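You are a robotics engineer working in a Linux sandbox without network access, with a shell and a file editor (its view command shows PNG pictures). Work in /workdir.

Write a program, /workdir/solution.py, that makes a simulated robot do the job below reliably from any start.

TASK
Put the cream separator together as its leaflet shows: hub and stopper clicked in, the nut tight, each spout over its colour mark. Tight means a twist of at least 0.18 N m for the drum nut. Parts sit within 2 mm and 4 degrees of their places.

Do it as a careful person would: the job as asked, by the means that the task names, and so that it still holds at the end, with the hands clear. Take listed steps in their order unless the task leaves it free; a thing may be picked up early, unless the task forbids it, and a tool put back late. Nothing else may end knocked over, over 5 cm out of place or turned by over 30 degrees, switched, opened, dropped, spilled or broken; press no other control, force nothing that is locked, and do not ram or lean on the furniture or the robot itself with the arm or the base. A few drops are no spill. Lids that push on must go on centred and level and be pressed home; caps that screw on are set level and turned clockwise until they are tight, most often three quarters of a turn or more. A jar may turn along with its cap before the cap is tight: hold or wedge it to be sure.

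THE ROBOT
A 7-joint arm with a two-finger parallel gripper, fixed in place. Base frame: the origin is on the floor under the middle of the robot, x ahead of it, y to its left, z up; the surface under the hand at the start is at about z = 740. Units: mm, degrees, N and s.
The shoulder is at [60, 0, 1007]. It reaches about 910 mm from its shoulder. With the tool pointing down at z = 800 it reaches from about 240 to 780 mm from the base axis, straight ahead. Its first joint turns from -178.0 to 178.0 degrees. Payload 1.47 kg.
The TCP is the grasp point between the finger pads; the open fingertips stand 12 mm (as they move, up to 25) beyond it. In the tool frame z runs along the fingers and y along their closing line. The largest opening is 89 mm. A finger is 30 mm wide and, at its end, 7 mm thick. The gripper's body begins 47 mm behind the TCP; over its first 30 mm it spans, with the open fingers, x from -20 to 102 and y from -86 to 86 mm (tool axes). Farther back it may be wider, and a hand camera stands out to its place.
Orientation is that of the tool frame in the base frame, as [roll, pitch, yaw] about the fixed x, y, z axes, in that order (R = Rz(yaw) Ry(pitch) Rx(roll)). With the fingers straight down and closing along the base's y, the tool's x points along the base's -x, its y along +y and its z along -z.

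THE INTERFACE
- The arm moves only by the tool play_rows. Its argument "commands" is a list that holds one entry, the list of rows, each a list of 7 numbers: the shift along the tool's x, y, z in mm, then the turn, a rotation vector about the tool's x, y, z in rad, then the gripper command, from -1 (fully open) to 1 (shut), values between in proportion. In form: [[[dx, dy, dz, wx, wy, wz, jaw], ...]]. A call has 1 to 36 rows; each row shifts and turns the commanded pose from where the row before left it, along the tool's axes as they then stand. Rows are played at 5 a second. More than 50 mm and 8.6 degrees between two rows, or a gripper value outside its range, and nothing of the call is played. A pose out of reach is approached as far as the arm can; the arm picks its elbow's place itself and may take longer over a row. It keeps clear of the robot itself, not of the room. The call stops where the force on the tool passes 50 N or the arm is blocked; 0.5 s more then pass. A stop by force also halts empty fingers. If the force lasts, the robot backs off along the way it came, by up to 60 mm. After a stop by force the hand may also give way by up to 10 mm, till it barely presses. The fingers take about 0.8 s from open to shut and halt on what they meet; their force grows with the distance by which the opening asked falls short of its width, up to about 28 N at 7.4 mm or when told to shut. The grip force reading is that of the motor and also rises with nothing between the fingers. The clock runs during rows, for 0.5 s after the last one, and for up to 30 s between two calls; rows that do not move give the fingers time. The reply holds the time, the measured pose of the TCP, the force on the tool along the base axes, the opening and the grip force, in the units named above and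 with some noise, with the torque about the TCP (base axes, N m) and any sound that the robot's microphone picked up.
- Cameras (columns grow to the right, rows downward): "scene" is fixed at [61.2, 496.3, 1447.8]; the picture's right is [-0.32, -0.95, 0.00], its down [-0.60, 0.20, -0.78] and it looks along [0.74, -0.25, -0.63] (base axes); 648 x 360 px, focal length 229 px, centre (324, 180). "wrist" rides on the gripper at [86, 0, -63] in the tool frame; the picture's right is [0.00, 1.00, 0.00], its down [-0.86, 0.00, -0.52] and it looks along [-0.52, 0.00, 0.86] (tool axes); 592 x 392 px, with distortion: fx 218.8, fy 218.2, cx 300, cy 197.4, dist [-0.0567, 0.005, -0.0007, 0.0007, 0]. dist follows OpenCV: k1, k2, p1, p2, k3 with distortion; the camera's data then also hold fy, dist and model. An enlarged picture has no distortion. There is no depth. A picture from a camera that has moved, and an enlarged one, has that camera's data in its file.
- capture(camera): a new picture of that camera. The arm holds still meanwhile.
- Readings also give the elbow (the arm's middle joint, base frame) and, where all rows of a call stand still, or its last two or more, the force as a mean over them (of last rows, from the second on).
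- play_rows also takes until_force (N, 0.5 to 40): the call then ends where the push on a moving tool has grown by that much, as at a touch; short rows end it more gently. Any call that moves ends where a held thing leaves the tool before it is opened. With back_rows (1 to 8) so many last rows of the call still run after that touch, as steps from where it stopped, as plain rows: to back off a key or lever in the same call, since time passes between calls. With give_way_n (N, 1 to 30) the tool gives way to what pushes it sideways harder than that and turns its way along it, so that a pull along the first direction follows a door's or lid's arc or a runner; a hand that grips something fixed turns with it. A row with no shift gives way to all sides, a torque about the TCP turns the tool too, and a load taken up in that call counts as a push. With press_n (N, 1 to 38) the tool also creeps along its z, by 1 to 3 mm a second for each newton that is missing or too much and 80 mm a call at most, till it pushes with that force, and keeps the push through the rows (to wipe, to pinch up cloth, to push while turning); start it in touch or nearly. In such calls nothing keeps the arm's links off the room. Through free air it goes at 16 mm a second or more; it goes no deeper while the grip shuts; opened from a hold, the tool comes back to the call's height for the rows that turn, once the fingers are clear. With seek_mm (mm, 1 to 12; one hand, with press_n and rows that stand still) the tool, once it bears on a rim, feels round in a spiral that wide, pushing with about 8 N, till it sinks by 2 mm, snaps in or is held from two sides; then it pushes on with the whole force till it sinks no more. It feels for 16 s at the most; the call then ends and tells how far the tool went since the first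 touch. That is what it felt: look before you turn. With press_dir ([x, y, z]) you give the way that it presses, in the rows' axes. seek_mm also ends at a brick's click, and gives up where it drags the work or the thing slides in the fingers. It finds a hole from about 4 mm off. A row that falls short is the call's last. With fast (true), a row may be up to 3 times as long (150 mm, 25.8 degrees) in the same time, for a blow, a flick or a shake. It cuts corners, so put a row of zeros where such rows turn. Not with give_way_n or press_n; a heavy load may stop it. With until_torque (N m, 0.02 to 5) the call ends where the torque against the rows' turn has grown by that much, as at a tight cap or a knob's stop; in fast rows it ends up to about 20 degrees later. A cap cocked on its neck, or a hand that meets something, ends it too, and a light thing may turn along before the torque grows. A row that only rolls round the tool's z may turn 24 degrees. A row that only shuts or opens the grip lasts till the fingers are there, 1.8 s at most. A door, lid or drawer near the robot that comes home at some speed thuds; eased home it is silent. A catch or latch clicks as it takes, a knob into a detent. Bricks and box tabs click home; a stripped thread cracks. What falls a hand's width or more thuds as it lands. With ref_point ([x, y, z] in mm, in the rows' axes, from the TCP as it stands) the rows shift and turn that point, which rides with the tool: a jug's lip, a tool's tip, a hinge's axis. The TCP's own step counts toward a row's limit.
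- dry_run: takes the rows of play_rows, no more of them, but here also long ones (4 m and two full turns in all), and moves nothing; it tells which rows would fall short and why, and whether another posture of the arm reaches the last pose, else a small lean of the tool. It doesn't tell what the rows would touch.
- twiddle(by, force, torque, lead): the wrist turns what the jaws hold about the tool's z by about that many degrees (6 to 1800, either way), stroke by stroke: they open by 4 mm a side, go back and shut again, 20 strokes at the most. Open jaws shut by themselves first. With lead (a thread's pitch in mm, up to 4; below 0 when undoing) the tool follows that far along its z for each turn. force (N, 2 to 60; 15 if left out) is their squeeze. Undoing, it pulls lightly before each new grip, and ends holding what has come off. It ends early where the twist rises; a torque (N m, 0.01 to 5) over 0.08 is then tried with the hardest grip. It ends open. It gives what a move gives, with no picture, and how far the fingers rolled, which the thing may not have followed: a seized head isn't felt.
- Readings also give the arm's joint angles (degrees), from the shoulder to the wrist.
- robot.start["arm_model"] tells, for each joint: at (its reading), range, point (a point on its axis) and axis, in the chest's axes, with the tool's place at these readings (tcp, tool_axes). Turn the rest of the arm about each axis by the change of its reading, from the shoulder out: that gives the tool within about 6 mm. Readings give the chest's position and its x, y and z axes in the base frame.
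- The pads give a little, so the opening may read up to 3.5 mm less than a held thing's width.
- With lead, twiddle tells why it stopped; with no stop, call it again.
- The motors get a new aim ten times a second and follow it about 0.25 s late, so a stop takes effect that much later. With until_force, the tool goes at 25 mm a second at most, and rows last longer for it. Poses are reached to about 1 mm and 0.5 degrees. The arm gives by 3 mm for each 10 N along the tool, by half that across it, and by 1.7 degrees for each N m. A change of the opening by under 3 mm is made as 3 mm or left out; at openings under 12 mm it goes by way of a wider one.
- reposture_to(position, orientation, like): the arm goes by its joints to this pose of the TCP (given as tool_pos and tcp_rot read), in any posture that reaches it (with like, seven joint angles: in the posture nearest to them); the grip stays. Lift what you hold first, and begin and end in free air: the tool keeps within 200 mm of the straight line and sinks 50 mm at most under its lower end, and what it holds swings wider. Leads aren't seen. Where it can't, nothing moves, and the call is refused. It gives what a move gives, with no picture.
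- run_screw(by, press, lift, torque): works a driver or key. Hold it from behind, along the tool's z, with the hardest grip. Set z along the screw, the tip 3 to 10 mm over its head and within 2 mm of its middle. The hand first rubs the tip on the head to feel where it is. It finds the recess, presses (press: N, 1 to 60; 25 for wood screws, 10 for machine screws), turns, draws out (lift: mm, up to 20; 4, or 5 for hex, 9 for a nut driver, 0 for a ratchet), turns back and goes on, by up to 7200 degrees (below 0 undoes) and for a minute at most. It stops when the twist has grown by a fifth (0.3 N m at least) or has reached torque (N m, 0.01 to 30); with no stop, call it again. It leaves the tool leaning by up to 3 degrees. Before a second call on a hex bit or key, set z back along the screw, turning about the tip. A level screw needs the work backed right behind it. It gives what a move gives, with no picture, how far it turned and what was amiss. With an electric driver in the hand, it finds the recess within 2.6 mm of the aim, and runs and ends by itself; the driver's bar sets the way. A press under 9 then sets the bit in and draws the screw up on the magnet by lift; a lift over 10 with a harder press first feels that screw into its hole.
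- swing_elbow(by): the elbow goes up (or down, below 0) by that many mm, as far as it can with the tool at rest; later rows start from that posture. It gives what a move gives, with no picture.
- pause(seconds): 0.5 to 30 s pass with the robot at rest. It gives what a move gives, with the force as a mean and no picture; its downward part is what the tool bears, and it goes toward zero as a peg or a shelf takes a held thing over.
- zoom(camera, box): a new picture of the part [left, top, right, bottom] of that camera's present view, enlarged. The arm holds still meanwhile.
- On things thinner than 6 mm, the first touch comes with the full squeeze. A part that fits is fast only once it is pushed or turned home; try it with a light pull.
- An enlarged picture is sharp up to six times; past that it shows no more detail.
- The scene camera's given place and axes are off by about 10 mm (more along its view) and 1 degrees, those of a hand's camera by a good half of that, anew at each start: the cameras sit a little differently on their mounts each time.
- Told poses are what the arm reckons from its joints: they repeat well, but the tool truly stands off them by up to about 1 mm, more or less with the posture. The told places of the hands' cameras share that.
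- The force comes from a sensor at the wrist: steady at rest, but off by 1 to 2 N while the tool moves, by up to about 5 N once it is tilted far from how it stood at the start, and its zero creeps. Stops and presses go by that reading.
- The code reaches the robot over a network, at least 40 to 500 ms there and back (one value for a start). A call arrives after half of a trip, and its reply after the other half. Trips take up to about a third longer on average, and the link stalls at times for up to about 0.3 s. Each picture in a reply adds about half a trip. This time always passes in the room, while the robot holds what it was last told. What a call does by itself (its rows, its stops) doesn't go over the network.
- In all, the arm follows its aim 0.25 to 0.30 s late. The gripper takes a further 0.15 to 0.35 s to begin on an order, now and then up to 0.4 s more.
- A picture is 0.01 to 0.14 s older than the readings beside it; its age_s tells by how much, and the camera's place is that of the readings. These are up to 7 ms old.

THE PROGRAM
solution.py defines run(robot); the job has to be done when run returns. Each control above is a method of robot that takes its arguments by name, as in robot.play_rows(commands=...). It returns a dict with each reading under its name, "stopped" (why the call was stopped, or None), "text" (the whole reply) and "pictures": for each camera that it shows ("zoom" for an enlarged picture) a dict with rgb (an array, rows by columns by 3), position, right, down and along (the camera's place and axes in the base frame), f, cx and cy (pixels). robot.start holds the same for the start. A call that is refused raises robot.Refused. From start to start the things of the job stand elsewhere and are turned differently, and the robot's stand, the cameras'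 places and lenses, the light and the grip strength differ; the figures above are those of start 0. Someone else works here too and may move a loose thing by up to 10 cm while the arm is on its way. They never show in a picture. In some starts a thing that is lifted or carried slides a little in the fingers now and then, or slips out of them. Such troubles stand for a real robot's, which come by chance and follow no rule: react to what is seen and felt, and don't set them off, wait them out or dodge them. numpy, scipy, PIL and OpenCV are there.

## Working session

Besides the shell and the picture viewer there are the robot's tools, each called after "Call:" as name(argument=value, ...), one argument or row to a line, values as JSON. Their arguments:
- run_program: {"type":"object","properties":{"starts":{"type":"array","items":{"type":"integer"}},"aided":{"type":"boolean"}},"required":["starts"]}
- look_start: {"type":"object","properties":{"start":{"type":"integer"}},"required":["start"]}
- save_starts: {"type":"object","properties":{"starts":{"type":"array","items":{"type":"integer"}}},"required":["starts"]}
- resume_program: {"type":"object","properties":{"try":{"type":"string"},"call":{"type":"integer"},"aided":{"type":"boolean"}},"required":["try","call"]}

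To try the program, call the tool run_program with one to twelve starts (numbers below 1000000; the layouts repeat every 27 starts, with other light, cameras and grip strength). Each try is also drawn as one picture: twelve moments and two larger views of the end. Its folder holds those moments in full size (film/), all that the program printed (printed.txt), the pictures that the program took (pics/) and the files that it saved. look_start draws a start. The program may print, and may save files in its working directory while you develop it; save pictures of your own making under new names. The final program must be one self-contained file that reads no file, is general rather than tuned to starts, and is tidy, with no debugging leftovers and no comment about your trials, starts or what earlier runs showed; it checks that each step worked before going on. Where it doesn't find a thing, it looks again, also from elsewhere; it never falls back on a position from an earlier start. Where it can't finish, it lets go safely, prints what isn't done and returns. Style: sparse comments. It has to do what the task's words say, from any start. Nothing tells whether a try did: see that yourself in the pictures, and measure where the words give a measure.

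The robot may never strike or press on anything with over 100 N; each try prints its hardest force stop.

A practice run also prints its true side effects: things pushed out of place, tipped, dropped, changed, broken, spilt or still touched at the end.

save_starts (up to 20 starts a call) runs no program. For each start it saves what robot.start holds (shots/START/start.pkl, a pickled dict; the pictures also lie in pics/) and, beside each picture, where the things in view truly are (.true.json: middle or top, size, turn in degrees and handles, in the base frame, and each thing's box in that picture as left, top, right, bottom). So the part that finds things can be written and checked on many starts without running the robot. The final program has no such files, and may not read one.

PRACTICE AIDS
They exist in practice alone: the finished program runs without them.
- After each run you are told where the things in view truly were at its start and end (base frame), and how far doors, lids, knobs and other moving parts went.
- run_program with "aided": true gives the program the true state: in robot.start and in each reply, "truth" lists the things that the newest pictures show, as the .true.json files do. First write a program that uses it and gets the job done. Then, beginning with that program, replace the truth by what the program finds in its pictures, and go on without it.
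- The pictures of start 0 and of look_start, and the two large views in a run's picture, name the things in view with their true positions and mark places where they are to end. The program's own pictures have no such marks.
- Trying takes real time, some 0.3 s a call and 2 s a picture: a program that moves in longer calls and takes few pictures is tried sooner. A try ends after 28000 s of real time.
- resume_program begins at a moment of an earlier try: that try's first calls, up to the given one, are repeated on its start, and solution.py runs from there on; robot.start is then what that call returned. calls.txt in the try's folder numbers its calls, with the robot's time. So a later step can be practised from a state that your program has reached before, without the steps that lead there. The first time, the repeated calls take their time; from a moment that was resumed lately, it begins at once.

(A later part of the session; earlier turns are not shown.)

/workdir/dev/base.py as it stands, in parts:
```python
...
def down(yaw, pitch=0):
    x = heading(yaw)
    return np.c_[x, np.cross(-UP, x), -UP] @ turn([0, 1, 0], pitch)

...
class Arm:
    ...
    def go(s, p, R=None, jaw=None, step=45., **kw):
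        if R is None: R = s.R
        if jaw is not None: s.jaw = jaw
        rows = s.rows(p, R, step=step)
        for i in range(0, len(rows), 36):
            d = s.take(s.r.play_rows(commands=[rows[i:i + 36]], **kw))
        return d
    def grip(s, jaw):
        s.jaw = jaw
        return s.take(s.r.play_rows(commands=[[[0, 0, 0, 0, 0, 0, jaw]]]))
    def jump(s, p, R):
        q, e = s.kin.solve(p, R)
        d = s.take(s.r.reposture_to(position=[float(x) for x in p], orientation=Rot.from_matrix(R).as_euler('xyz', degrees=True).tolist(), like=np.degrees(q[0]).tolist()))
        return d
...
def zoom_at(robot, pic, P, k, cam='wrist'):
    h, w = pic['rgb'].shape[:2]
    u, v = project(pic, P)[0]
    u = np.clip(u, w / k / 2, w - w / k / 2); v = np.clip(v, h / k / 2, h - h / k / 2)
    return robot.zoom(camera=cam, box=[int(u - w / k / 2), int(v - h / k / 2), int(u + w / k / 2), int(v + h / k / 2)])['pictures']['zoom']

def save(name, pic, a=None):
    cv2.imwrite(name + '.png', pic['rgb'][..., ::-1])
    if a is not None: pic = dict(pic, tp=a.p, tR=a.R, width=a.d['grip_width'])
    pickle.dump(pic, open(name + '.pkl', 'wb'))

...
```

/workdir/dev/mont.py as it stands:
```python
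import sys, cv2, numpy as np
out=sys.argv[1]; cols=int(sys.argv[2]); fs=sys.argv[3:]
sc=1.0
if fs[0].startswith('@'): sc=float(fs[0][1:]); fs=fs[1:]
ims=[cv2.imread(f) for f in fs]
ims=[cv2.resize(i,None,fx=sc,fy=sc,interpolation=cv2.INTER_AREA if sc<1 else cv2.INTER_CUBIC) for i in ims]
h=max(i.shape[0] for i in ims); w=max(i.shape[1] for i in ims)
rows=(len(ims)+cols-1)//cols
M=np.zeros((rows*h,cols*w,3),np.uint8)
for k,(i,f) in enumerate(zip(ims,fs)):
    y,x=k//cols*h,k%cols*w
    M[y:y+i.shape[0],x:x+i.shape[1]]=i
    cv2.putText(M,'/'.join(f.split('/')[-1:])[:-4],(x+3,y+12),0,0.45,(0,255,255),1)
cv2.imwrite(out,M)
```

Call:
run_program(
  starts=[2],
  aided=true,
)

```text
start 2: the program ran to its end; ended at 157 s after 96 calls; force stops 0; side effects: none; picture: runs/009_start2/film.png
truly, at the start (base frame, mm): separator housing middle [490.0, -35.0, 790.0], turned -90.0 degrees; rubber gasket middle [398.0, 212.0, 760.0], turned -94.0 degrees; cone disc middle [612.0, 189.0, 759.0], turned 62.0 degrees; cone disc middle [504.0, 291.0, 767.0], turned -94.0 degrees; cone disc middle [341.0, 296.0, 756.0], turned 105.0 degrees; cone disc middle [523.0, 94.0, 759.0], turned -94.0 degrees; cone disc middle [375.0, 429.0, 755.0], turned 66.0 degrees; long necked disc middle [583.0, 290.0, 762.0], turned -19.0 degrees; drum hood middle [500.0, 214.0, 777.0], turned -15.0 degrees; skim milk spout middle [396.0, -234.0, 771.0], turned 47.0 degrees; cream spout middle [366.0, -394.0, 771.0], turned -11.0 degrees; float chamber middle [645.0, 399.0, 764.0], turned -89.0 degrees; hollow float middle [506.0, -428.0, 758.0], turned -96.0 degrees; milk bowl middle [542.0, -278.0, 783.0], turned -91.0 degrees; drum hub middle [631.0, 115.0, 764.0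], turned 120.0 degrees; drum nut middle [380.0, 88.0, 755.0], turned -38.0 degrees
truly, at the end (base frame, mm): separator housing middle [490.0, -35.0, 790.0], turned -90.0 degrees; rubber gasket middle [398.0, 212.0, 760.0], turned -94.0 degrees; cone disc middle [612.0, 189.0, 759.0], turned 62.0 degrees; cone disc middle [503.0, 292.0, 767.0], turned -94.0 degrees; cone disc middle [341.0, 296.0, 756.0], turned 105.0 degrees; cone disc middle [523.0, 94.0, 759.0], turned -94.0 degrees; cone disc middle [375.0, 429.0, 755.0], turned 66.0 degrees; long necked disc middle [587.0, 292.0, 762.0], turned -15.0 degrees; drum hood middle [499.0, 214.0, 777.0], turned -15.0 degrees; skim milk spout middle [396.0, -234.0, 771.0], turned 47.0 degrees; cream spout middle [368.0, -395.0, 771.0], turned -13.0 degrees; float chamber middle [645.0, 399.0, 764.0], turned -89.0 degrees; hollow float middle [506.0, -428.0, 758.0], turned -96.0 degrees; milk bowl middle [542.0, -278.0, 783.0], turned -90.0 degrees; drum hub middle [631.0, 115.0, 765.0], turned 121.0 degrees; drum nut middle [380.0, 88.0, 755.0], turned -38.0 degrees
cream None 9.2 [336.1, -408.6, 796.1] [-179.9, -0.1, -40.0] F [-0.4, 0.1, 0.6] [-0.02, -0.01, -0.01] w 4.3 26.3 [-48, 19, -8, 123, 4, 37, -19] 
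cream lifted None 10.8 [335.6, -409.1, 959.5] [-179.9, 0.1, -40.0] F [0.1, 0.2, -1.4] [-0.05, 0.05, -0.01] w 4.3 25.9 [-46, 5, -10, 112, 1, 63, -16] 
bowl None 32.8 [541.5, -278.1, 789.6] [180.0, -0.1, -30.1] F [0.1, 0.1, -0.1] [-0.02, -0.04, -0.01] w 21.4 27.9 [-29, 29, 0, 107, 0, 42, 0] 
bowl lifted None 34.6 [542.4, -278.3, 960.8] [180.0, -0.1, -30.1] F [0.0, 0.1, -1.1] [-0.02, -0.01, 0.0] w 21.4 27.9 [-28, 17, -1, 96, 0, 66, 0] 
float None 59.2 [506.4, -428.1, 775.0] [180.0, -0.1, -40.4] F [-0.4, 0.4, 1.7] [-0.07, -0.02, -0.02] w 47.2 27.6 [-42, 41, -1, 89, 1, 48, -4] 
float lifted None 61.1 [430.0, -364.2, 959.0] [180.0, -0.1, -40.4] F [0.0, 0.1, -0.1] [-0.01, 0.01, 0.0] w 47.2 27.5 [-41, 9, -3, 106, 0, 63, -4] 
disc None 88.0 [504.1, 291.1, 777.6] [-179.9, 0.1, 30.0] F [-0.1, 0.0, 0.1] [0.0, -0.02, 0.01] w 49.5 27.4 [31, 27, 1, 114, -1, 38, 4] 
disc lifted None 90.0 [502.6, 291.0, 960.6] [-179.9, -0.2, 30.0] F [-0.4, -0.1, 0.4] [0.01, -0.06, -0.01] w 49.5 27.7 [30, 11, 2, 103, 0, 64, 3] 
blue stopped in row 1: the held thing left the tool; the commanded pose is now the measured one 114.5 [588.8, 292.2, 789.4] [-179.7, -1.1, 29.9] F [-1.5, -0.8, 8.7] [-0.08, 0.05, 0.06] w 25.1 27.9 [27, 37, 1, 95, -1, 46, 0] 
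blue lifted None 116.5 [499.2, 248.7, 953.8] [-179.7, -0.7, 30.0] F [-0.2, -0.2, -0.1] [0.02, -0.03, -0.01] w 25.1 28.2 [26, 6, 3, 111, 0, 61, 0] 
hood None 140.1 [499.9, 213.2, 789.1] [179.9, 0.2, 70.0] F [-0.2, -0.2, 0.2] [0.04, -0.07, -0.02] w 61.7 28.0 [25, 19, 0, 124, 0, 36, -43] 
hood lifted None 141.9 [499.8, 212.9, 959.7] [179.9, 0.2, 70.0] F [0.0, -0.1, -0.8] [0.0, 0.01, -0.01] w 61.7 27.6 [24, 4, 1, 113, 0, 62, -43]
```

```bash
cd /workdir/runs/009_start2; python3 ../../dev/mont.py /tmp/m.png 3 {cream,bowl,disc}_0.png {cream,bowl,disc}_40.png {float,blue,hood}_0.png {float,blue,hood}_40.png
```

```text
(no output)
```

View /tmp/m.png

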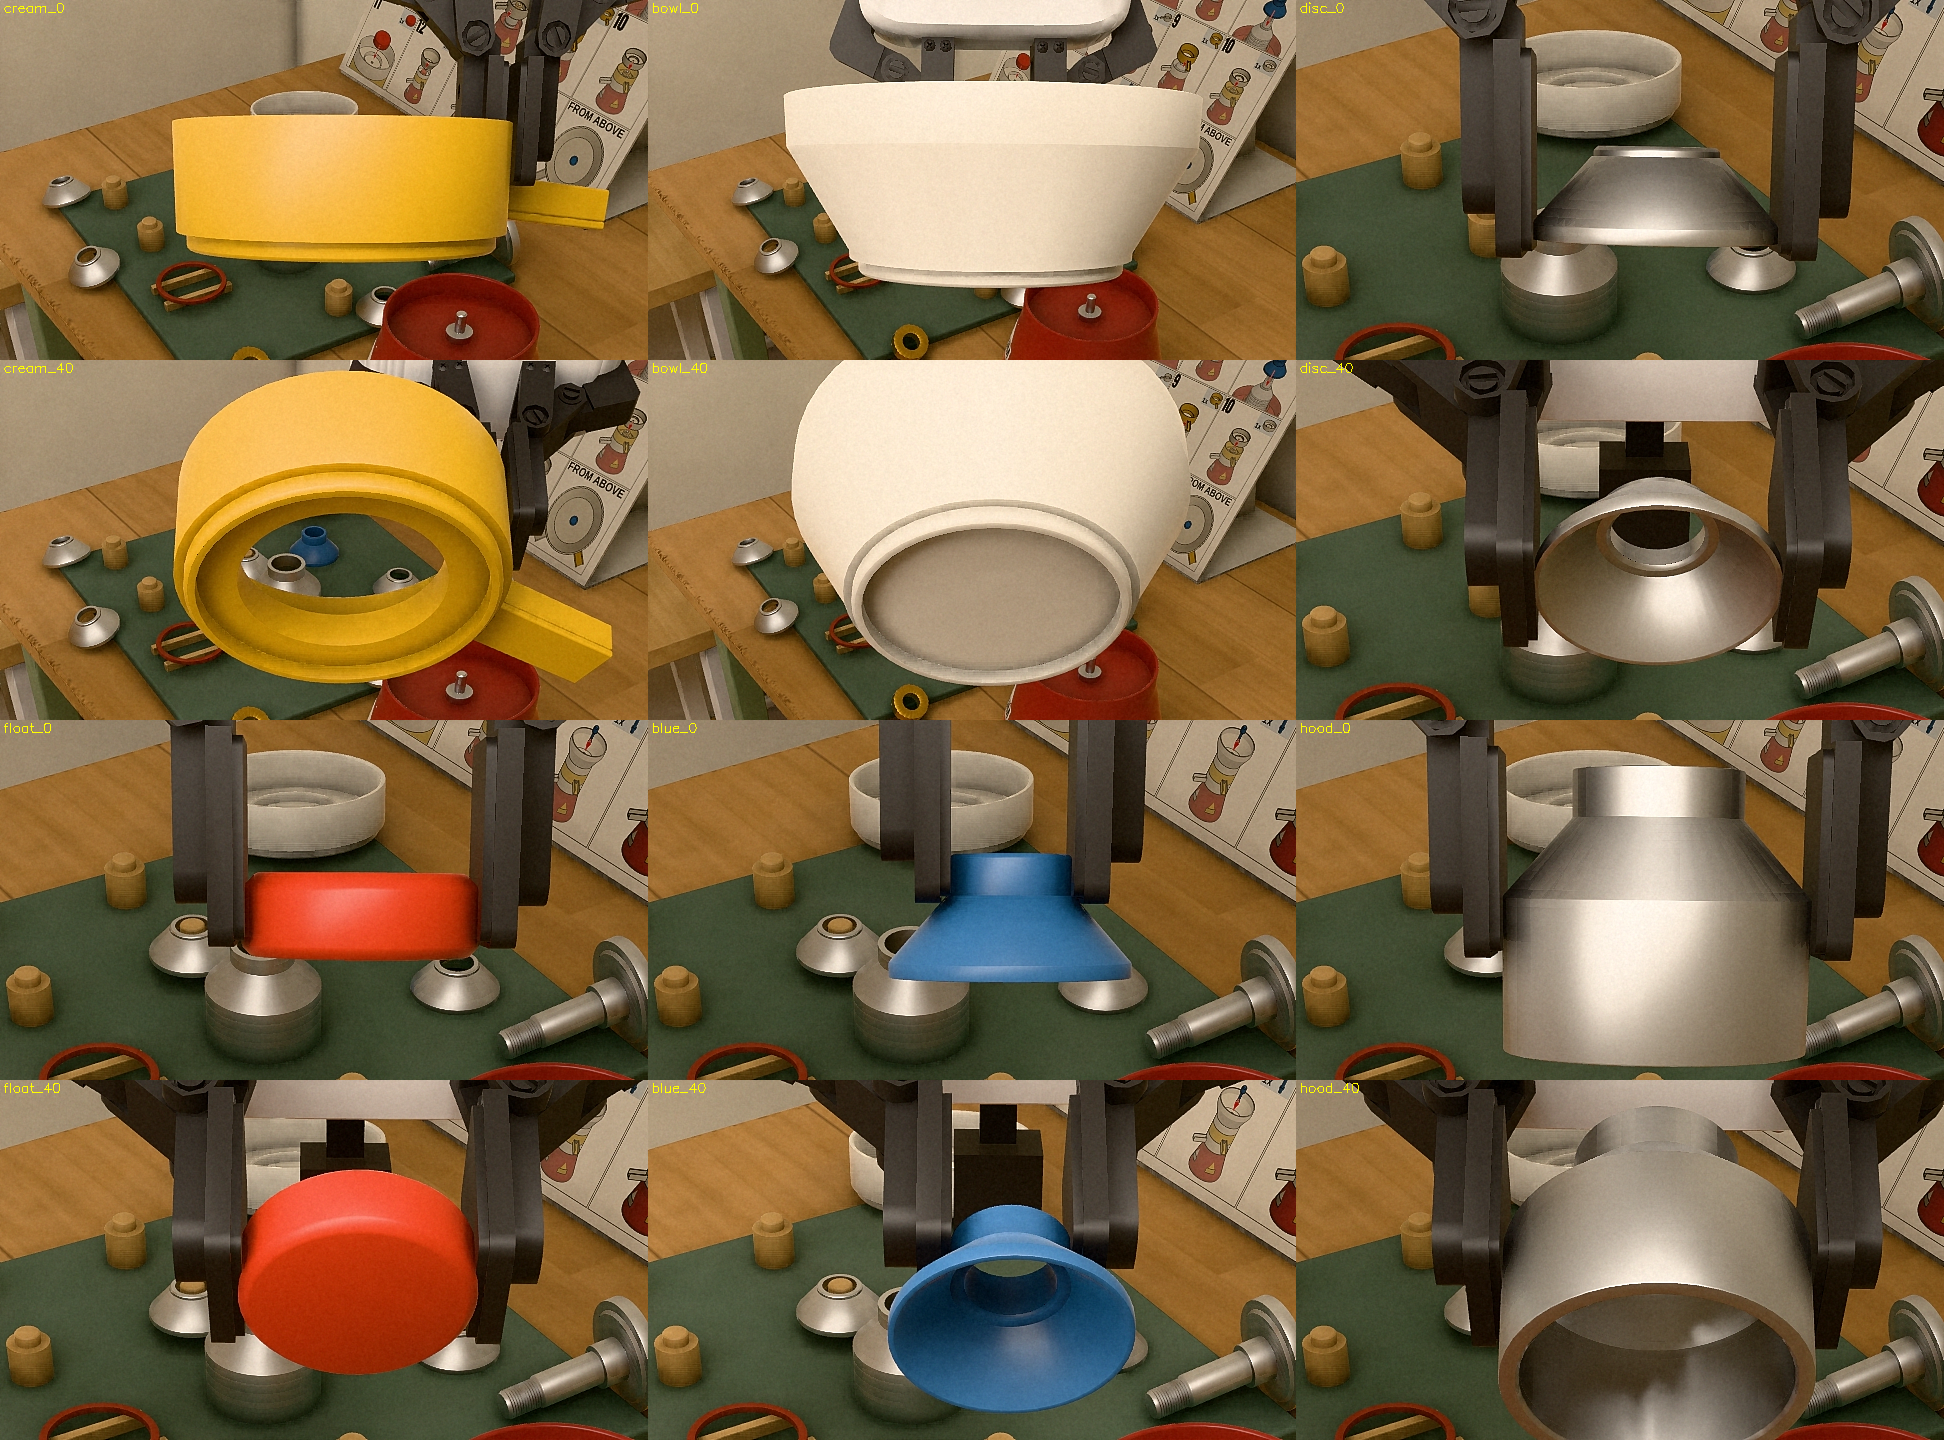

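```bash
cd /workdir
mkdir -p src; cat > src/a_geom.py <<'E'
"""Assembles the cream separator, finding every part with the wrist camera."""
import cv2
import numpy as np
from scipy.spatial.transform import Rotation

UP = np.array([0., 0., 1.])
X_AXIS, Y_AXIS = np.eye(3)[:2]
TABLE, MAT = 740., 750.


# ---------------------------------------------------------------- geometry

def unit(v):
    v = np.asarray(v, float)
    return v / np.maximum(np.linalg.norm(v, axis=-1, keepdims=True), 1e-12)


def norm(v):
    return np.linalg.norm(v, axis=-1)


def spin(rotvec):
    return Rotation.from_rotvec(rotvec).as_matrix()


def turn(axis, degrees):
    return spin(unit(axis) * np.radians(degrees))


def rotvec(R):
    return Rotation.from_matrix(R).as_rotvec()


def heading(degrees):
    a = np.radians(degrees)
    return np.stack([np.cos(a), np.sin(a), 0 * a], -1)


def bearing(v):
    return np.degrees(np.arctan2(v[..., 1], v[..., 0]))


def wrap(degrees):
    return (degrees + 180) % 360 - 180


def angle(a, b):
    return np.degrees(np.arccos(np.clip(np.sum(unit(a) * unit(b), -1), -1, 1)))


def at_height(p, z):
    return np.array([p[0], p[1], z], float)


def swing(a, b):
    """The shortest rotation that takes direction a to direction b."""
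    axis = np.cross(a, b)
    if norm(axis) < 1e-9:
        axis = np.cross(a, X_AXIS if abs(a[0]) < .9 else Y_AXIS)
    return turn(axis, angle(a, b))


def tool_down(yaw, pitch=0.):
    """Fingers down with the camera toward `yaw`, then leaning by `pitch` to point that way."""
    x = heading(yaw)
    return np.c_[x, np.cross(-UP, x), -UP] @ turn(Y_AXIS, pitch)


class Pose:
    def __init__(self, p, R=np.eye(3)):
        self.p, self.R = np.array(p, float), np.array(R, float)

    @property
    def axis(self):
        return self.R[:, 2]

    @property
    def tilt(self):
        return float(angle(self.axis, UP))

    def __call__(self, points):
        return np.asarray(points, float) @ self.R.T + self.p

    def __mul__(self, other):
        return Pose(self(other.p), self.R @ other.R)

    def local(self, points):
        return (np.asarray(points, float) - self.p) @ self.R

    def inverse(self):
        return Pose(-self.p @ self.R, self.R.T)

    def shifted(self, d):
        return Pose(self.p + d, self.R)

    def turned(self, R, about):
        return Pose(about + R @ (self.p - about), R @ self.R)


def box_distance(points, boxes):
    """Signed distance of each point from the nearest of the boxes (low and high corner)."""
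    p = points[..., None, :]
    d = np.maximum(boxes[:, 0] - p, p - boxes[:, 1])
    return (norm(np.maximum(d, 0)) + np.minimum(d.max(-1), 0)).min(-1)


def boxes_block(boxes, points, eye):
    """Whether any box lies on the line from each point to the eye."""
    d = eye - points
    d = np.where(np.abs(d) < 1e-9, 1e-9, d)[:, None]
    a, b = (boxes[:, 0] - points[:, None]) / d, (boxes[:, 1] - points[:, None]) / d
    near, far = np.minimum(a, b).max(-1), np.maximum(a, b).min(-1)
    return ((near < far) & (far > 0) & (near < 1)).any(1)

E
cat > dev/v0.py <<'E'
import sys; sys.path.insert(0,'/workdir/dev')
import pickle, numpy as np, cv2
from base import *
# rough profile measures from side views: back-project onto the plane through the axis
for nm in ('disc','blue','hood','float','bowl','cream'):
    pic=pickle.load(open(f'runs/009_start2/{nm}_0.pkl','rb'))
    print(nm,pic['f'],pic['tp'],pic['position'],np.linalg.norm(pic['tp']-pic['position']))
E
python3 - <<'E'
import cv2,numpy as np
ims=[]
for f,k in (('runs/006_start0/drum_hub0.png',(170,20,470,300)),('runs/006_start0/milk_stopper1.png',(160,50,460,330))):
    im=cv2.imread(f)[k[1]:k[3],k[0]:k[2]]
    ims.append(cv2.resize(im,None,fx=3,fy=3,interpolation=cv2.INTER_CUBIC))
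cv2.imwrite('/tmp/m.png',np.hstack(ims))
E
cat dev/base.py > solution.py; cat >> solution.py <<'E'
def tip(w): return np.sqrt(55**2-(w/2-9)**2)-30.04
def jw(w): return 1-2*w/88.8
def run(robot):
    a = Arm(robot)
    sc = robot.start['pictures']['scene']
    P=sc['position']+np.array([0,0,-180])+unit(sc['along']*[1,1,0])*330
    v=unit(P-sc['position'])
    def tr(nm):
        d = robot.capture(camera='scene')
        return [t for t in d['truth'] if t['name']==nm]
    print(robot.start['truth'][-2:])
    def show(nm, c, k, Rs):
        loc = a.R.T @ (c - a.p); p0, R0 = a.p.copy(), a.R.copy()
        a.go(p0*[1,1,0]+[0,0,960] if np.hypot(p0[0]-60,p0[1])<600 else p0*[.8,.8,0]+[0,0,960]); p1=a.p.copy(); a.show(nm+' lifted')
        save(nm+'_hand', robot.capture(camera='wrist')['pictures']['wrist'], a)
        for t,Q in enumerate(Rs):
            z = unit(np.cross(v, -sc['right'])); z = z if z[2] < 0 else -z
            R = np.c_[v, np.cross(z, v), z] @ Q
            try: a.jump(P - R @ loc, R)
            except robot.Refused as e: print(e); continue
            save(nm+'_%d'%t, zoom_at(robot, sc, P, k, 'scene'), a)
        a.jump(p1, R0); a.go(p0+[0,0,40]); a.go(p0+[0,0,.5], step=10)
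    def pick(nm, c, g, ztip, R, w0, w1, k, Rs):
        p = np.array([g[0], g[1], ztip]) - R[:,2]* tip(w1)
        a.jump(p*([1,1,0] if np.hypot(p[0]-60,p[1])<600 else [.8,.8,0])+[0,0,930], R); a.go(p-R[:,2]*70, R, jaw=jw(w0)); a.go(p, R, step=15); a.grip(1); a.show(nm)
        show(nm, np.array(c, float), k, Rs)
        a.grip(jw(w0)); a.go(a.p-a.R[:,2]*80); a.go(a.p*[.85,.85,0]+[0,0,930])
    Y=[0,1,0]
    pick('hub', [631,115,764], [631,115]+5*heading(210)[:2], 754, down(30), 50, 18, 5, [turn(Y,0), turn(UP,180), turn(UP,130), turn(Y,-50)@turn(UP,90)])
    pick('stop', [663,-487,750], [663,-487], 743, down(-56,30), 50, 12, 6, [turn(Y,-50)@turn(UP,90), turn(Y,-50)@turn(UP,50)])
    u = heading(30)
    pick('cham', [645,399,764], np.array([645,399])-55.5*u[:2], 762, down(120), 30, 4, 4, [turn(UP,180), turn(Y,-40)@turn(UP,180), turn(Y,40)@turn(UP,180)])
E
```

```text
(no output)
```

Call:
run_program(
  starts=[2],
  aided=true,
)

```text
start 2: the program ran to its end; ended at 94 s after 53 calls; force stops 0; side effects: none; picture: runs/010_start2/film.png
truly, at the start (base frame, mm): separator housing middle [490.0, -35.0, 790.0], turned -90.0 degrees; rubber gasket middle [398.0, 212.0, 760.0], turned -94.0 degrees; cone disc middle [612.0, 189.0, 759.0], turned 62.0 degrees; cone disc middle [504.0, 291.0, 767.0], turned -94.0 degrees; cone disc middle [341.0, 296.0, 756.0], turned 105.0 degrees; cone disc middle [523.0, 94.0, 759.0], turned -94.0 degrees; cone disc middle [375.0, 429.0, 755.0], turned 66.0 degrees; long necked disc middle [583.0, 290.0, 762.0], turned -19.0 degrees; drum hood middle [500.0, 214.0, 777.0], turned -15.0 degrees; skim milk spout middle [396.0, -234.0, 771.0], turned 47.0 degrees; cream spout middle [366.0, -394.0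, 771.0], turned -11.0 degrees; float chamber middle [645.0, 399.0, 764.0], turned -89.0 degrees; hollow float middle [506.0, -428.0, 758.0], turned -96.0 degrees; milk bowl middle [542.0, -278.0, 783.0], turned -91.0 degrees; drum hub middle [631.0, 115.0, 764.0], turned 120.0 degrees; drum nut middle [380.0, 88.0, 755.0], turned -38.0 degrees
truly, at the end (base frame, mm): separator housing middle [490.0, -35.0, 790.0], turned -90.0 degrees; rubber gasket middle [398.0, 212.0, 760.0], turned -94.0 degrees; cone disc middle [612.0, 189.0, 759.0], turned 62.0 degrees; cone disc middle [504.0, 291.0, 767.0], turned -94.0 degrees; cone disc middle [341.0, 296.0, 756.0], turned 105.0 degrees; cone disc middle [523.0, 94.0, 759.0], turned -94.0 degrees; cone disc middle [375.0, 429.0, 755.0], turned 66.0 degrees; long necked disc middle [583.0, 290.0, 762.0], turned -19.0 degrees; drum hood middle [500.0, 214.0, 777.0], turned -15.0 degrees; skim milk spout middle [396.0, -234.0, 771.0], turned 47.0 degrees; cream spout middle [366.0, -394.0, 771.0], turned -11.0 degrees; float chamber middle [644.0, 400.0, 764.0], turned -87.0 degrees; hollow float middle [506.0, -428.0, 758.0], turned -96.0 degrees; milk bowl middle [542.0, -278.0, 783.0], turned -91.0 degrees; drum hub middle [650.0, 122.0, 765.0], turned 134.0 degrees; drum nut middle [380.0, 87.0, 755.0], turned -38.0 degrees
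[{'name': 'drum hub', 'centre': [631.0, 115.0, 764.0], 'size': [62.0, 62.0, 80.0], 'yaw': 120.0, 'tilt': 100, 'foot_top_z': [722.0, 807.0]}, {'name': 'drum nut', 'centre': [380.0, 88.0, 755.0], 'size': [34.0, 34.0, 12.0], 'yaw': -38.0, 'tilt': 37, 'foot_top_z': [736.0, 774.0]}]
hub stopped in row 1: the held thing left the tool; the commanded pose is now the measured one 9.4 [626.9, 111.8, 778.8] [179.9, -0.3, 30.2] F [0.6, 0.1, 1.8] [0.01, 0.01, -0.01] w 17.5 27.6 [9, 34, 1, 102, -1, 43, -18] 
hub lifted None 11.4 [626.8, 111.5, 960.7] [179.9, -0.2, 30.2] F [-0.3, -0.1, -1.1] [-0.02, 0.0, 0.0] w 17.5 27.9 [9, 21, 2, 90, 0, 68, -18] 
it found no way there; nothing moved
stop None 39.9 [657.3, -476.7, 768.7] [179.9, -30.1, -56.1] F [0.7, 0.5, 4.7] [0.08, 0.07, -0.03] w 21.4 27.7 [-36, 57, -1, 74, -22, 21, 37] 
stop lifted None 42.1 [525.3, -382.0, 956.0] [179.7, -29.8, -56.0] F [0.3, 0.1, 0.2] [0.02, 0.06, -0.03] w 21.4 27.8 [-36, 9, -1, 117, -21, 25, 34] 
cham None 70.3 [597.2, 371.7, 787.0] [-179.9, -0.1, 120.2] F [-0.3, 0.3, 0.1] [-0.06, -0.02, -0.01] w 4.3 26.6 [33, 47, 1, 77, -1, 55, -84] 
cham lifted None 72.2 [477.2, 296.6, 960.5] [-180.0, -0.1, 120.2] F [-0.1, 0.0, -0.5] [-0.02, 0.01, -0.01] w 4.3 26.6 [31, 8, 3, 107, 0, 63, -84]
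```

View /tmp/m.png

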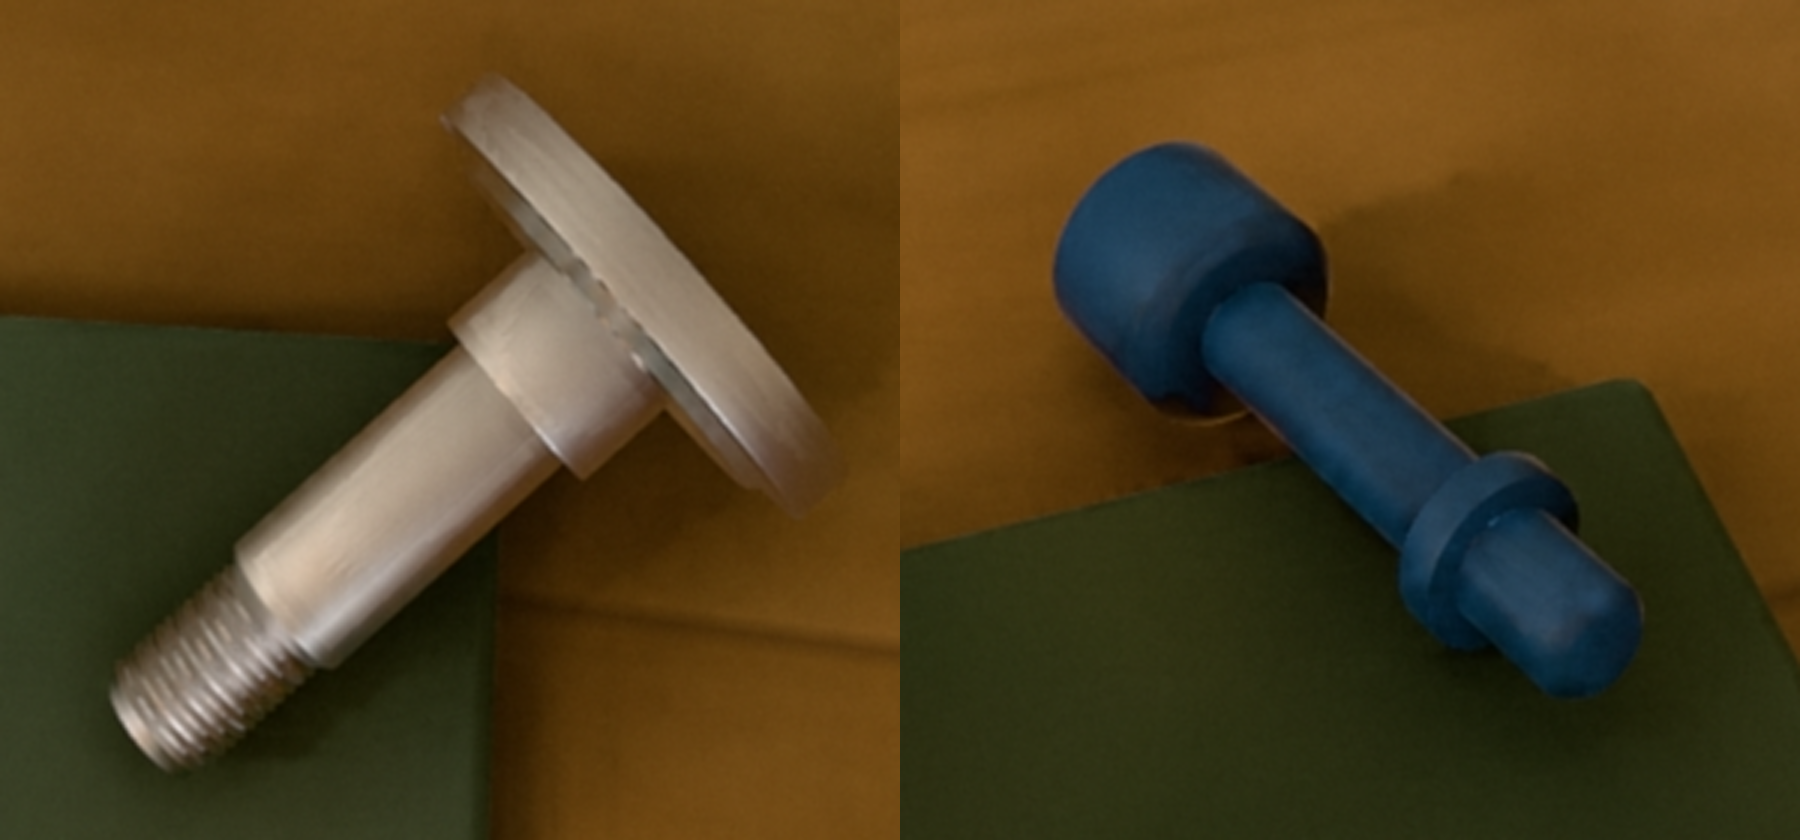

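```bash
cd /workdir/runs/010_start2; ls *.png; python3 ../../dev/mont.py /tmp/m.png 3 hub_[0-3].png stop_[01].png cham_[012].png hub_hand.png stop_hand.png cham_hand.png 2>&1 | tail -1
```

```text
cham_0.png
cham_1.png
cham_2.png
cham_hand.png
film.png
hub_0.png
hub_2.png
hub_3.png
hub_hand.png
stop_0.png
stop_1.png
stop_hand.png
```

View /tmp/m.png

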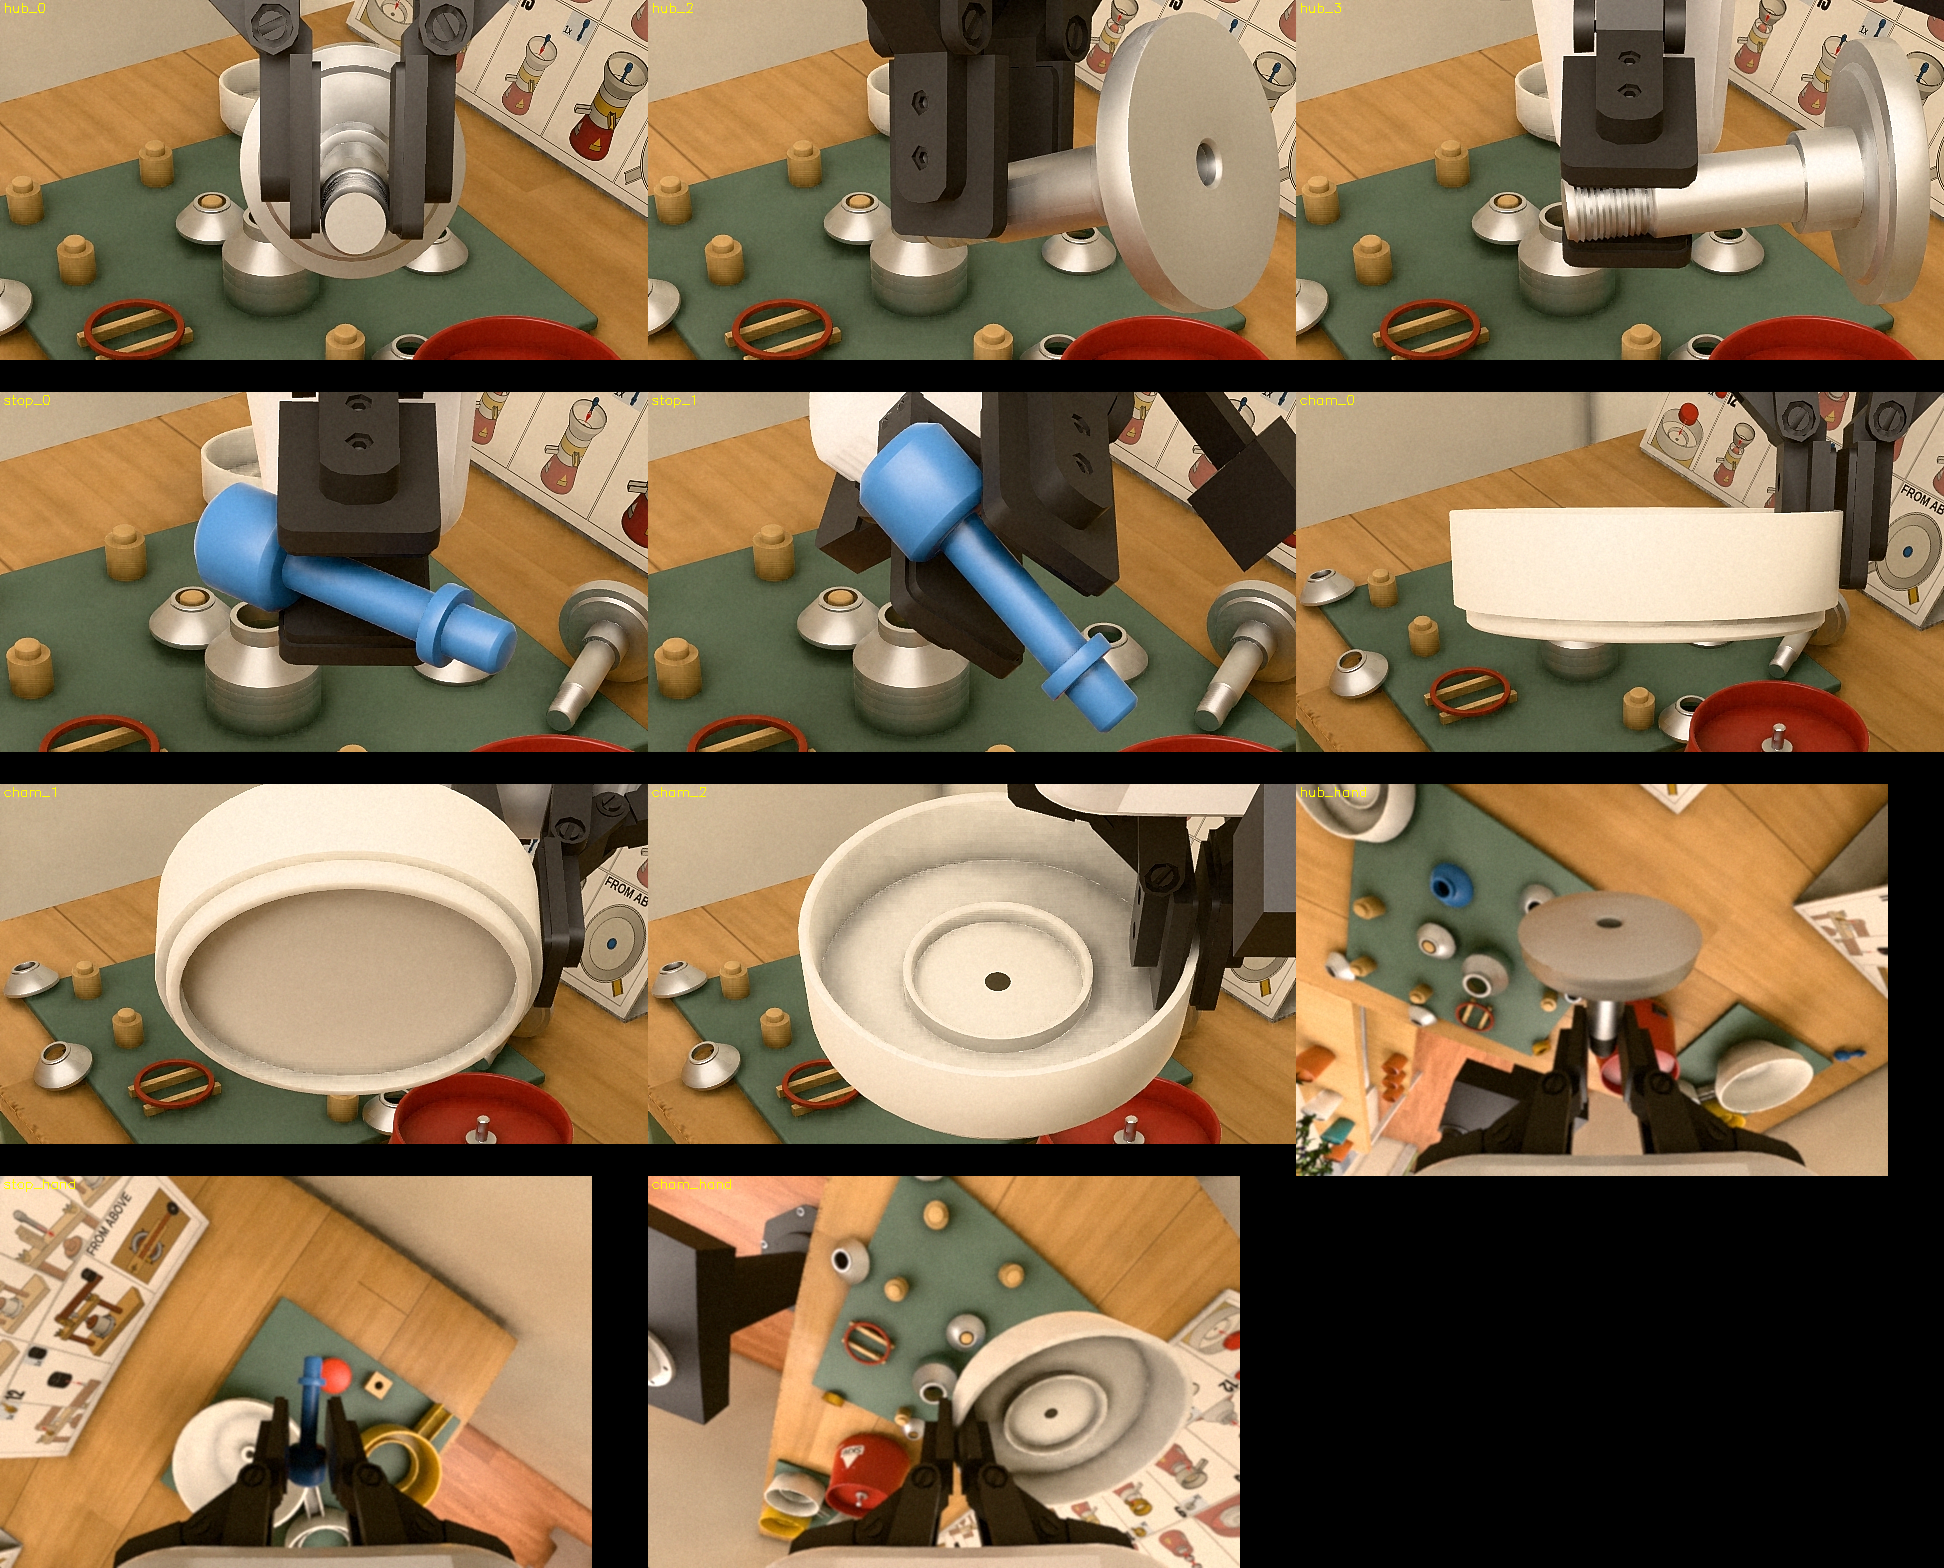

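```bash
cd /workdir; cat dev/base.py > solution.py; cat >> solution.py <<'E'
def tip(w): return np.sqrt(55**2-(w/2-9)**2)-30.04
def jw(w): return 1-2*w/88.8
def run(robot):
    a = Arm(robot)
    def tr(tag): print(tag, a.d['stopped'], a.d['tool_pos'], a.d['grip_width'], a.d['wrist_force'], [(t['centre'],t['yaw'],t['tilt']) for t in a.d['truth'] if t['name'] in ('drum hub','separator housing')])
    g=[631,115]+5*heading(210)[:2]; R=down(30)
    p = np.array([g[0], g[1], 754]) - R[:,2]* tip(18)
    a.jump(p*[1,1,0]+[0,0,930], R); tr('above')
    a.go(p-R[:,2]*70, R, jaw=jw(50)); tr('near'); save('near', robot.capture(camera='wrist')['pictures']['wrist'])
    a.go(p, R, step=15); tr('at'); save('at', robot.capture(camera='wrist')['pictures']['wrist'])
    a.grip(1); tr('shut'); a.grip(1); tr('shut'); save('shut', robot.capture(camera='wrist')['pictures']['wrist'])
    a.go(p+[0,0,30]); tr('up')
    a.go(p+[0,0,130]); tr('up'); print(a.d['text'])
    a.go(p+[0,0,1]); tr('down')
    a.grip(0); tr('open')
    a.go(p+[0,0,130]); tr('up')
    a.go([400,-110,1000], down(0)); tr('h')
    a.go([350,-125,900], down(0)); tr('h')
    a.go([350,-125,850], down(0)); tr('h')
    a.go([350,-125,800], down(0)); tr('h')
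E
```

```text
(no output)
```

Call:
run_program(
  starts=[2],
  aided=true,
)

```text
start 2: the program ran to its end; ended at 26 s after 17 calls; force stops 2, the hardest at 150 N; side effects: none; picture: runs/011_start2/film.png
truly, at the start (base frame, mm): separator housing middle [490.0, -35.0, 790.0], turned -90.0 degrees; rubber gasket middle [398.0, 212.0, 760.0], turned -94.0 degrees; cone disc middle [612.0, 189.0, 759.0], turned 62.0 degrees; cone disc middle [504.0, 291.0, 767.0], turned -94.0 degrees; cone disc middle [341.0, 296.0, 756.0], turned 105.0 degrees; cone disc middle [523.0, 94.0, 759.0], turned -94.0 degrees; cone disc middle [375.0, 429.0, 755.0], turned 66.0 degrees; long necked disc middle [583.0, 290.0, 762.0], turned -19.0 degrees; drum hood middle [500.0, 214.0, 777.0], turned -15.0 degrees; skim milk spout middle [396.0, -234.0, 771.0], turned 47.0 degrees; cream spout middle [366.0, -394.0, 771.0], turned -11.0 degrees; float chamber middle [645.0, 399.0, 764.0], turned -89.0 degrees; hollow float middle [506.0, -428.0, 758.0], turned -96.0 degrees; milk bowl middle [542.0, -278.0, 783.0], turned -91.0 degrees; drum hub middle [631.0, 115.0, 764.0], turned 120.0 degrees; drum nut middle [380.0, 88.0, 755.0], turned -38.0 degrees
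truly, at the end (base frame, mm): separator housing middle [490.0, -35.0, 790.0], turned -90.0 degrees; rubber gasket middle [398.0, 212.0, 760.0], turned -94.0 degrees; cone disc middle [341.0, 296.0, 756.0], turned 105.0 degrees; cone disc middle [375.0, 429.0, 755.0], turned 66.0 degrees; skim milk spout middle [397.0, -235.0, 771.0], turned 47.0 degrees; cream spout middle [366.0, -394.0, 771.0], turned -11.0 degrees; hollow float middle [506.0, -428.0, 758.0], turned -96.0 degrees; milk bowl middle [542.0, -278.0, 783.0], turned -91.0 degrees; drum hub middle [662.0, 95.0, 764.0], turned -118.0 degrees; drum nut middle [380.0, 88.0, 755.0], turned -38.0 degrees; milk stopper middle [663.0, -487.0, 750.0], turned 34.0 degrees; spout board middle [470.0, -317.0, 752.0], turned -91.0 degrees; drum board middle [510.0, 247.0, 758.0], turned -94.0 degrees
15.0, 764.0], 120.0, 100)]
near None [626.7, 112.6, 848.9] 50.2 [-0.3, -0.1, 0.1] [([490.0, -35.0, 790.0], -90.0, 0), ([631.0, 115.0, 764.0], 120.0, 100)]
at stopped in row 5: the force on the tool passed its limit at 150 N (the readings are from after the stop); the commanded pose is now the measured one [626.3, 111.9, 792.8] 50.2 [0.0, 0.2, 0.6] [([490.0, -35.0, 790.0], -90.0, 0), ([640.0, 136.0, 764.0], -147.0, 100)]
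shut None [628.0, 112.1, 795.3] 0.0 [0.8, -0.6, 3.3] [([490.0, -35.0, 790.0], -90.0, 0), ([652.0, 119.0, 765.0], -126.0, 100)]
shut stopped in row 1: the held thing left the tool; the commanded pose is now the measured one [627.6, 111.5, 795.2] 0.0 [0.0, -0.4, 0.9] [([490.0, -35.0, 790.0], -90.0, 0), ([652.0, 118.0, 765.0], -125.0, 100)]
up None [626.3, 113.4, 808.2] 0.0 [-0.3, 0.0, 0.2] [([490.0, -35.0, 790.0], -90.0, 0), ([650.0, 112.0, 765.0], -121.0, 100)]
up None [626.6, 111.6, 908.9] 0.0 [-0.3, -0.1, -0.3] [([490.0, -35.0, 790.0], -90.0, 0), ([650.0, 112.0, 765.0], -121.0, 100)]
time_s: 14.2
tool_pos: [626.6, 111.6, 908.9]
tcp_rot: [179.6, -0.1, 29.7]
wrist_force: [-0.3, -0.1, -0.3]
wrist_torque: [0.01, -0.04, -0.01]
grip_width: 0.0
grasp_force: 19.9
joint angles: [10.0, 23.2, 1.5, 96.1, -1.0, 60.5, -17.8]
elbow: [220.9, 30.0, 1255.9]
joints allow a turn about the tool's z of: [220.0, -190.0]
chest position: [0.0, -0.0, 1006.9]
chest axes: [[1.0, 0.0, 0.0], [0.0, 1.0, 0.0], [0.0, 0.0, 1.0]]
stops so far: 1, the hardest at 150 N
down stopped in row 3: the force on the tool passed its limit at 79 N (the readings are from after the stop); the commanded pose is now the measured one [627.9, 113.1, 796.0] 0.0 [-0.6, 0.0, 3.1] [([490.0, -35.0, 790.0], -90.0, 0), ([650.0, 113.0, 765.0], -122.0, 100)]
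open None [627.2, 112.2, 795.0] 44.6 [0.0, 0.0, 0.0] [([490.0, -35.0, 790.0], -90.0, 0), ([662.0, 95.0, 764.0], -118.0, 100)]
up None [626.5, 112.6, 908.6] 44.6 [-0.1, -0.4, -0.3] [([490.0, -35.0, 790.0], -90.0, 0), ([662.0, 95.0, 764.0], -118.0, 100)]
h None [400.1, -110.0, 1001.4] 44.6 [-0.3, 0.3, 0.2] [([490.0, -35.0, 790.0], -90.0, 0), ([662.0, 95.0, 764.0], -118.0, 100)]
h None [349.2, -125.1, 899.9] 44.6 [-0.5, -0.1, 0.0] [([490.0, -35.0, 790.0], -90.0, 0), ([662.0, 95.0, 764.0], -118.0, 100)]
h None [349.6, -124.5, 849.9] 44.6 [-0.3, 0.1, 0.0] [([490.0, -35.0, 790.0], -90.0, 0), ([662.0, 95.0, 764.0], -118.0, 100)]
h None [350.4, -125.8, 800.6] 44.6 [-0.1, -0.1, 0.2] [([490.0, -35.0, 790.0], -90.0, 0), ([662.0, 95.0, 764.0], -118.0, 100)]
```

```bash
cd /workdir/runs/011_start2; head -2 printed.txt; python3 ../../dev/mont.py /tmp/m.png 3 near.png at.png shut.png; cd ../008_start2; ls film; cat calls.txt | sed -n 17,26p
```

```text
above None [626.9, 112.3, 930.4] 88.8 [-0.3, 0.0, 0.1] [([490.0, -35.0, 790.0], -90.0, 0), ([631.0, 115.0, 764.0], 120.0, 100)]
near None [626.7, 112.6, 848.9] 50.2 [-0.3, -0.1, 0.1] [([490.0, -35.0, 790.0], -90.0, 0), ([631.0, 115.0, 764.0], 120.0, 100)]
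00_0s.png
01_5s.png
02_11s.png
03_21s.png
04_28s.png
05_33s.png
06_41s.png
07_47s.png
08_52s.png
09_62s.png
10_68s.png
11_70s.png
17 18.5 s play_rows
18 21.2 s reposture_to
19 21.5 s zoom
20 21.9 s zoom
21 26.0 s reposture_to
22 27.8 s play_rows
23 29.6 s play_rows
24 30.5 s play_rows
25 33.3 s play_rows
26 34.6 s pause
```

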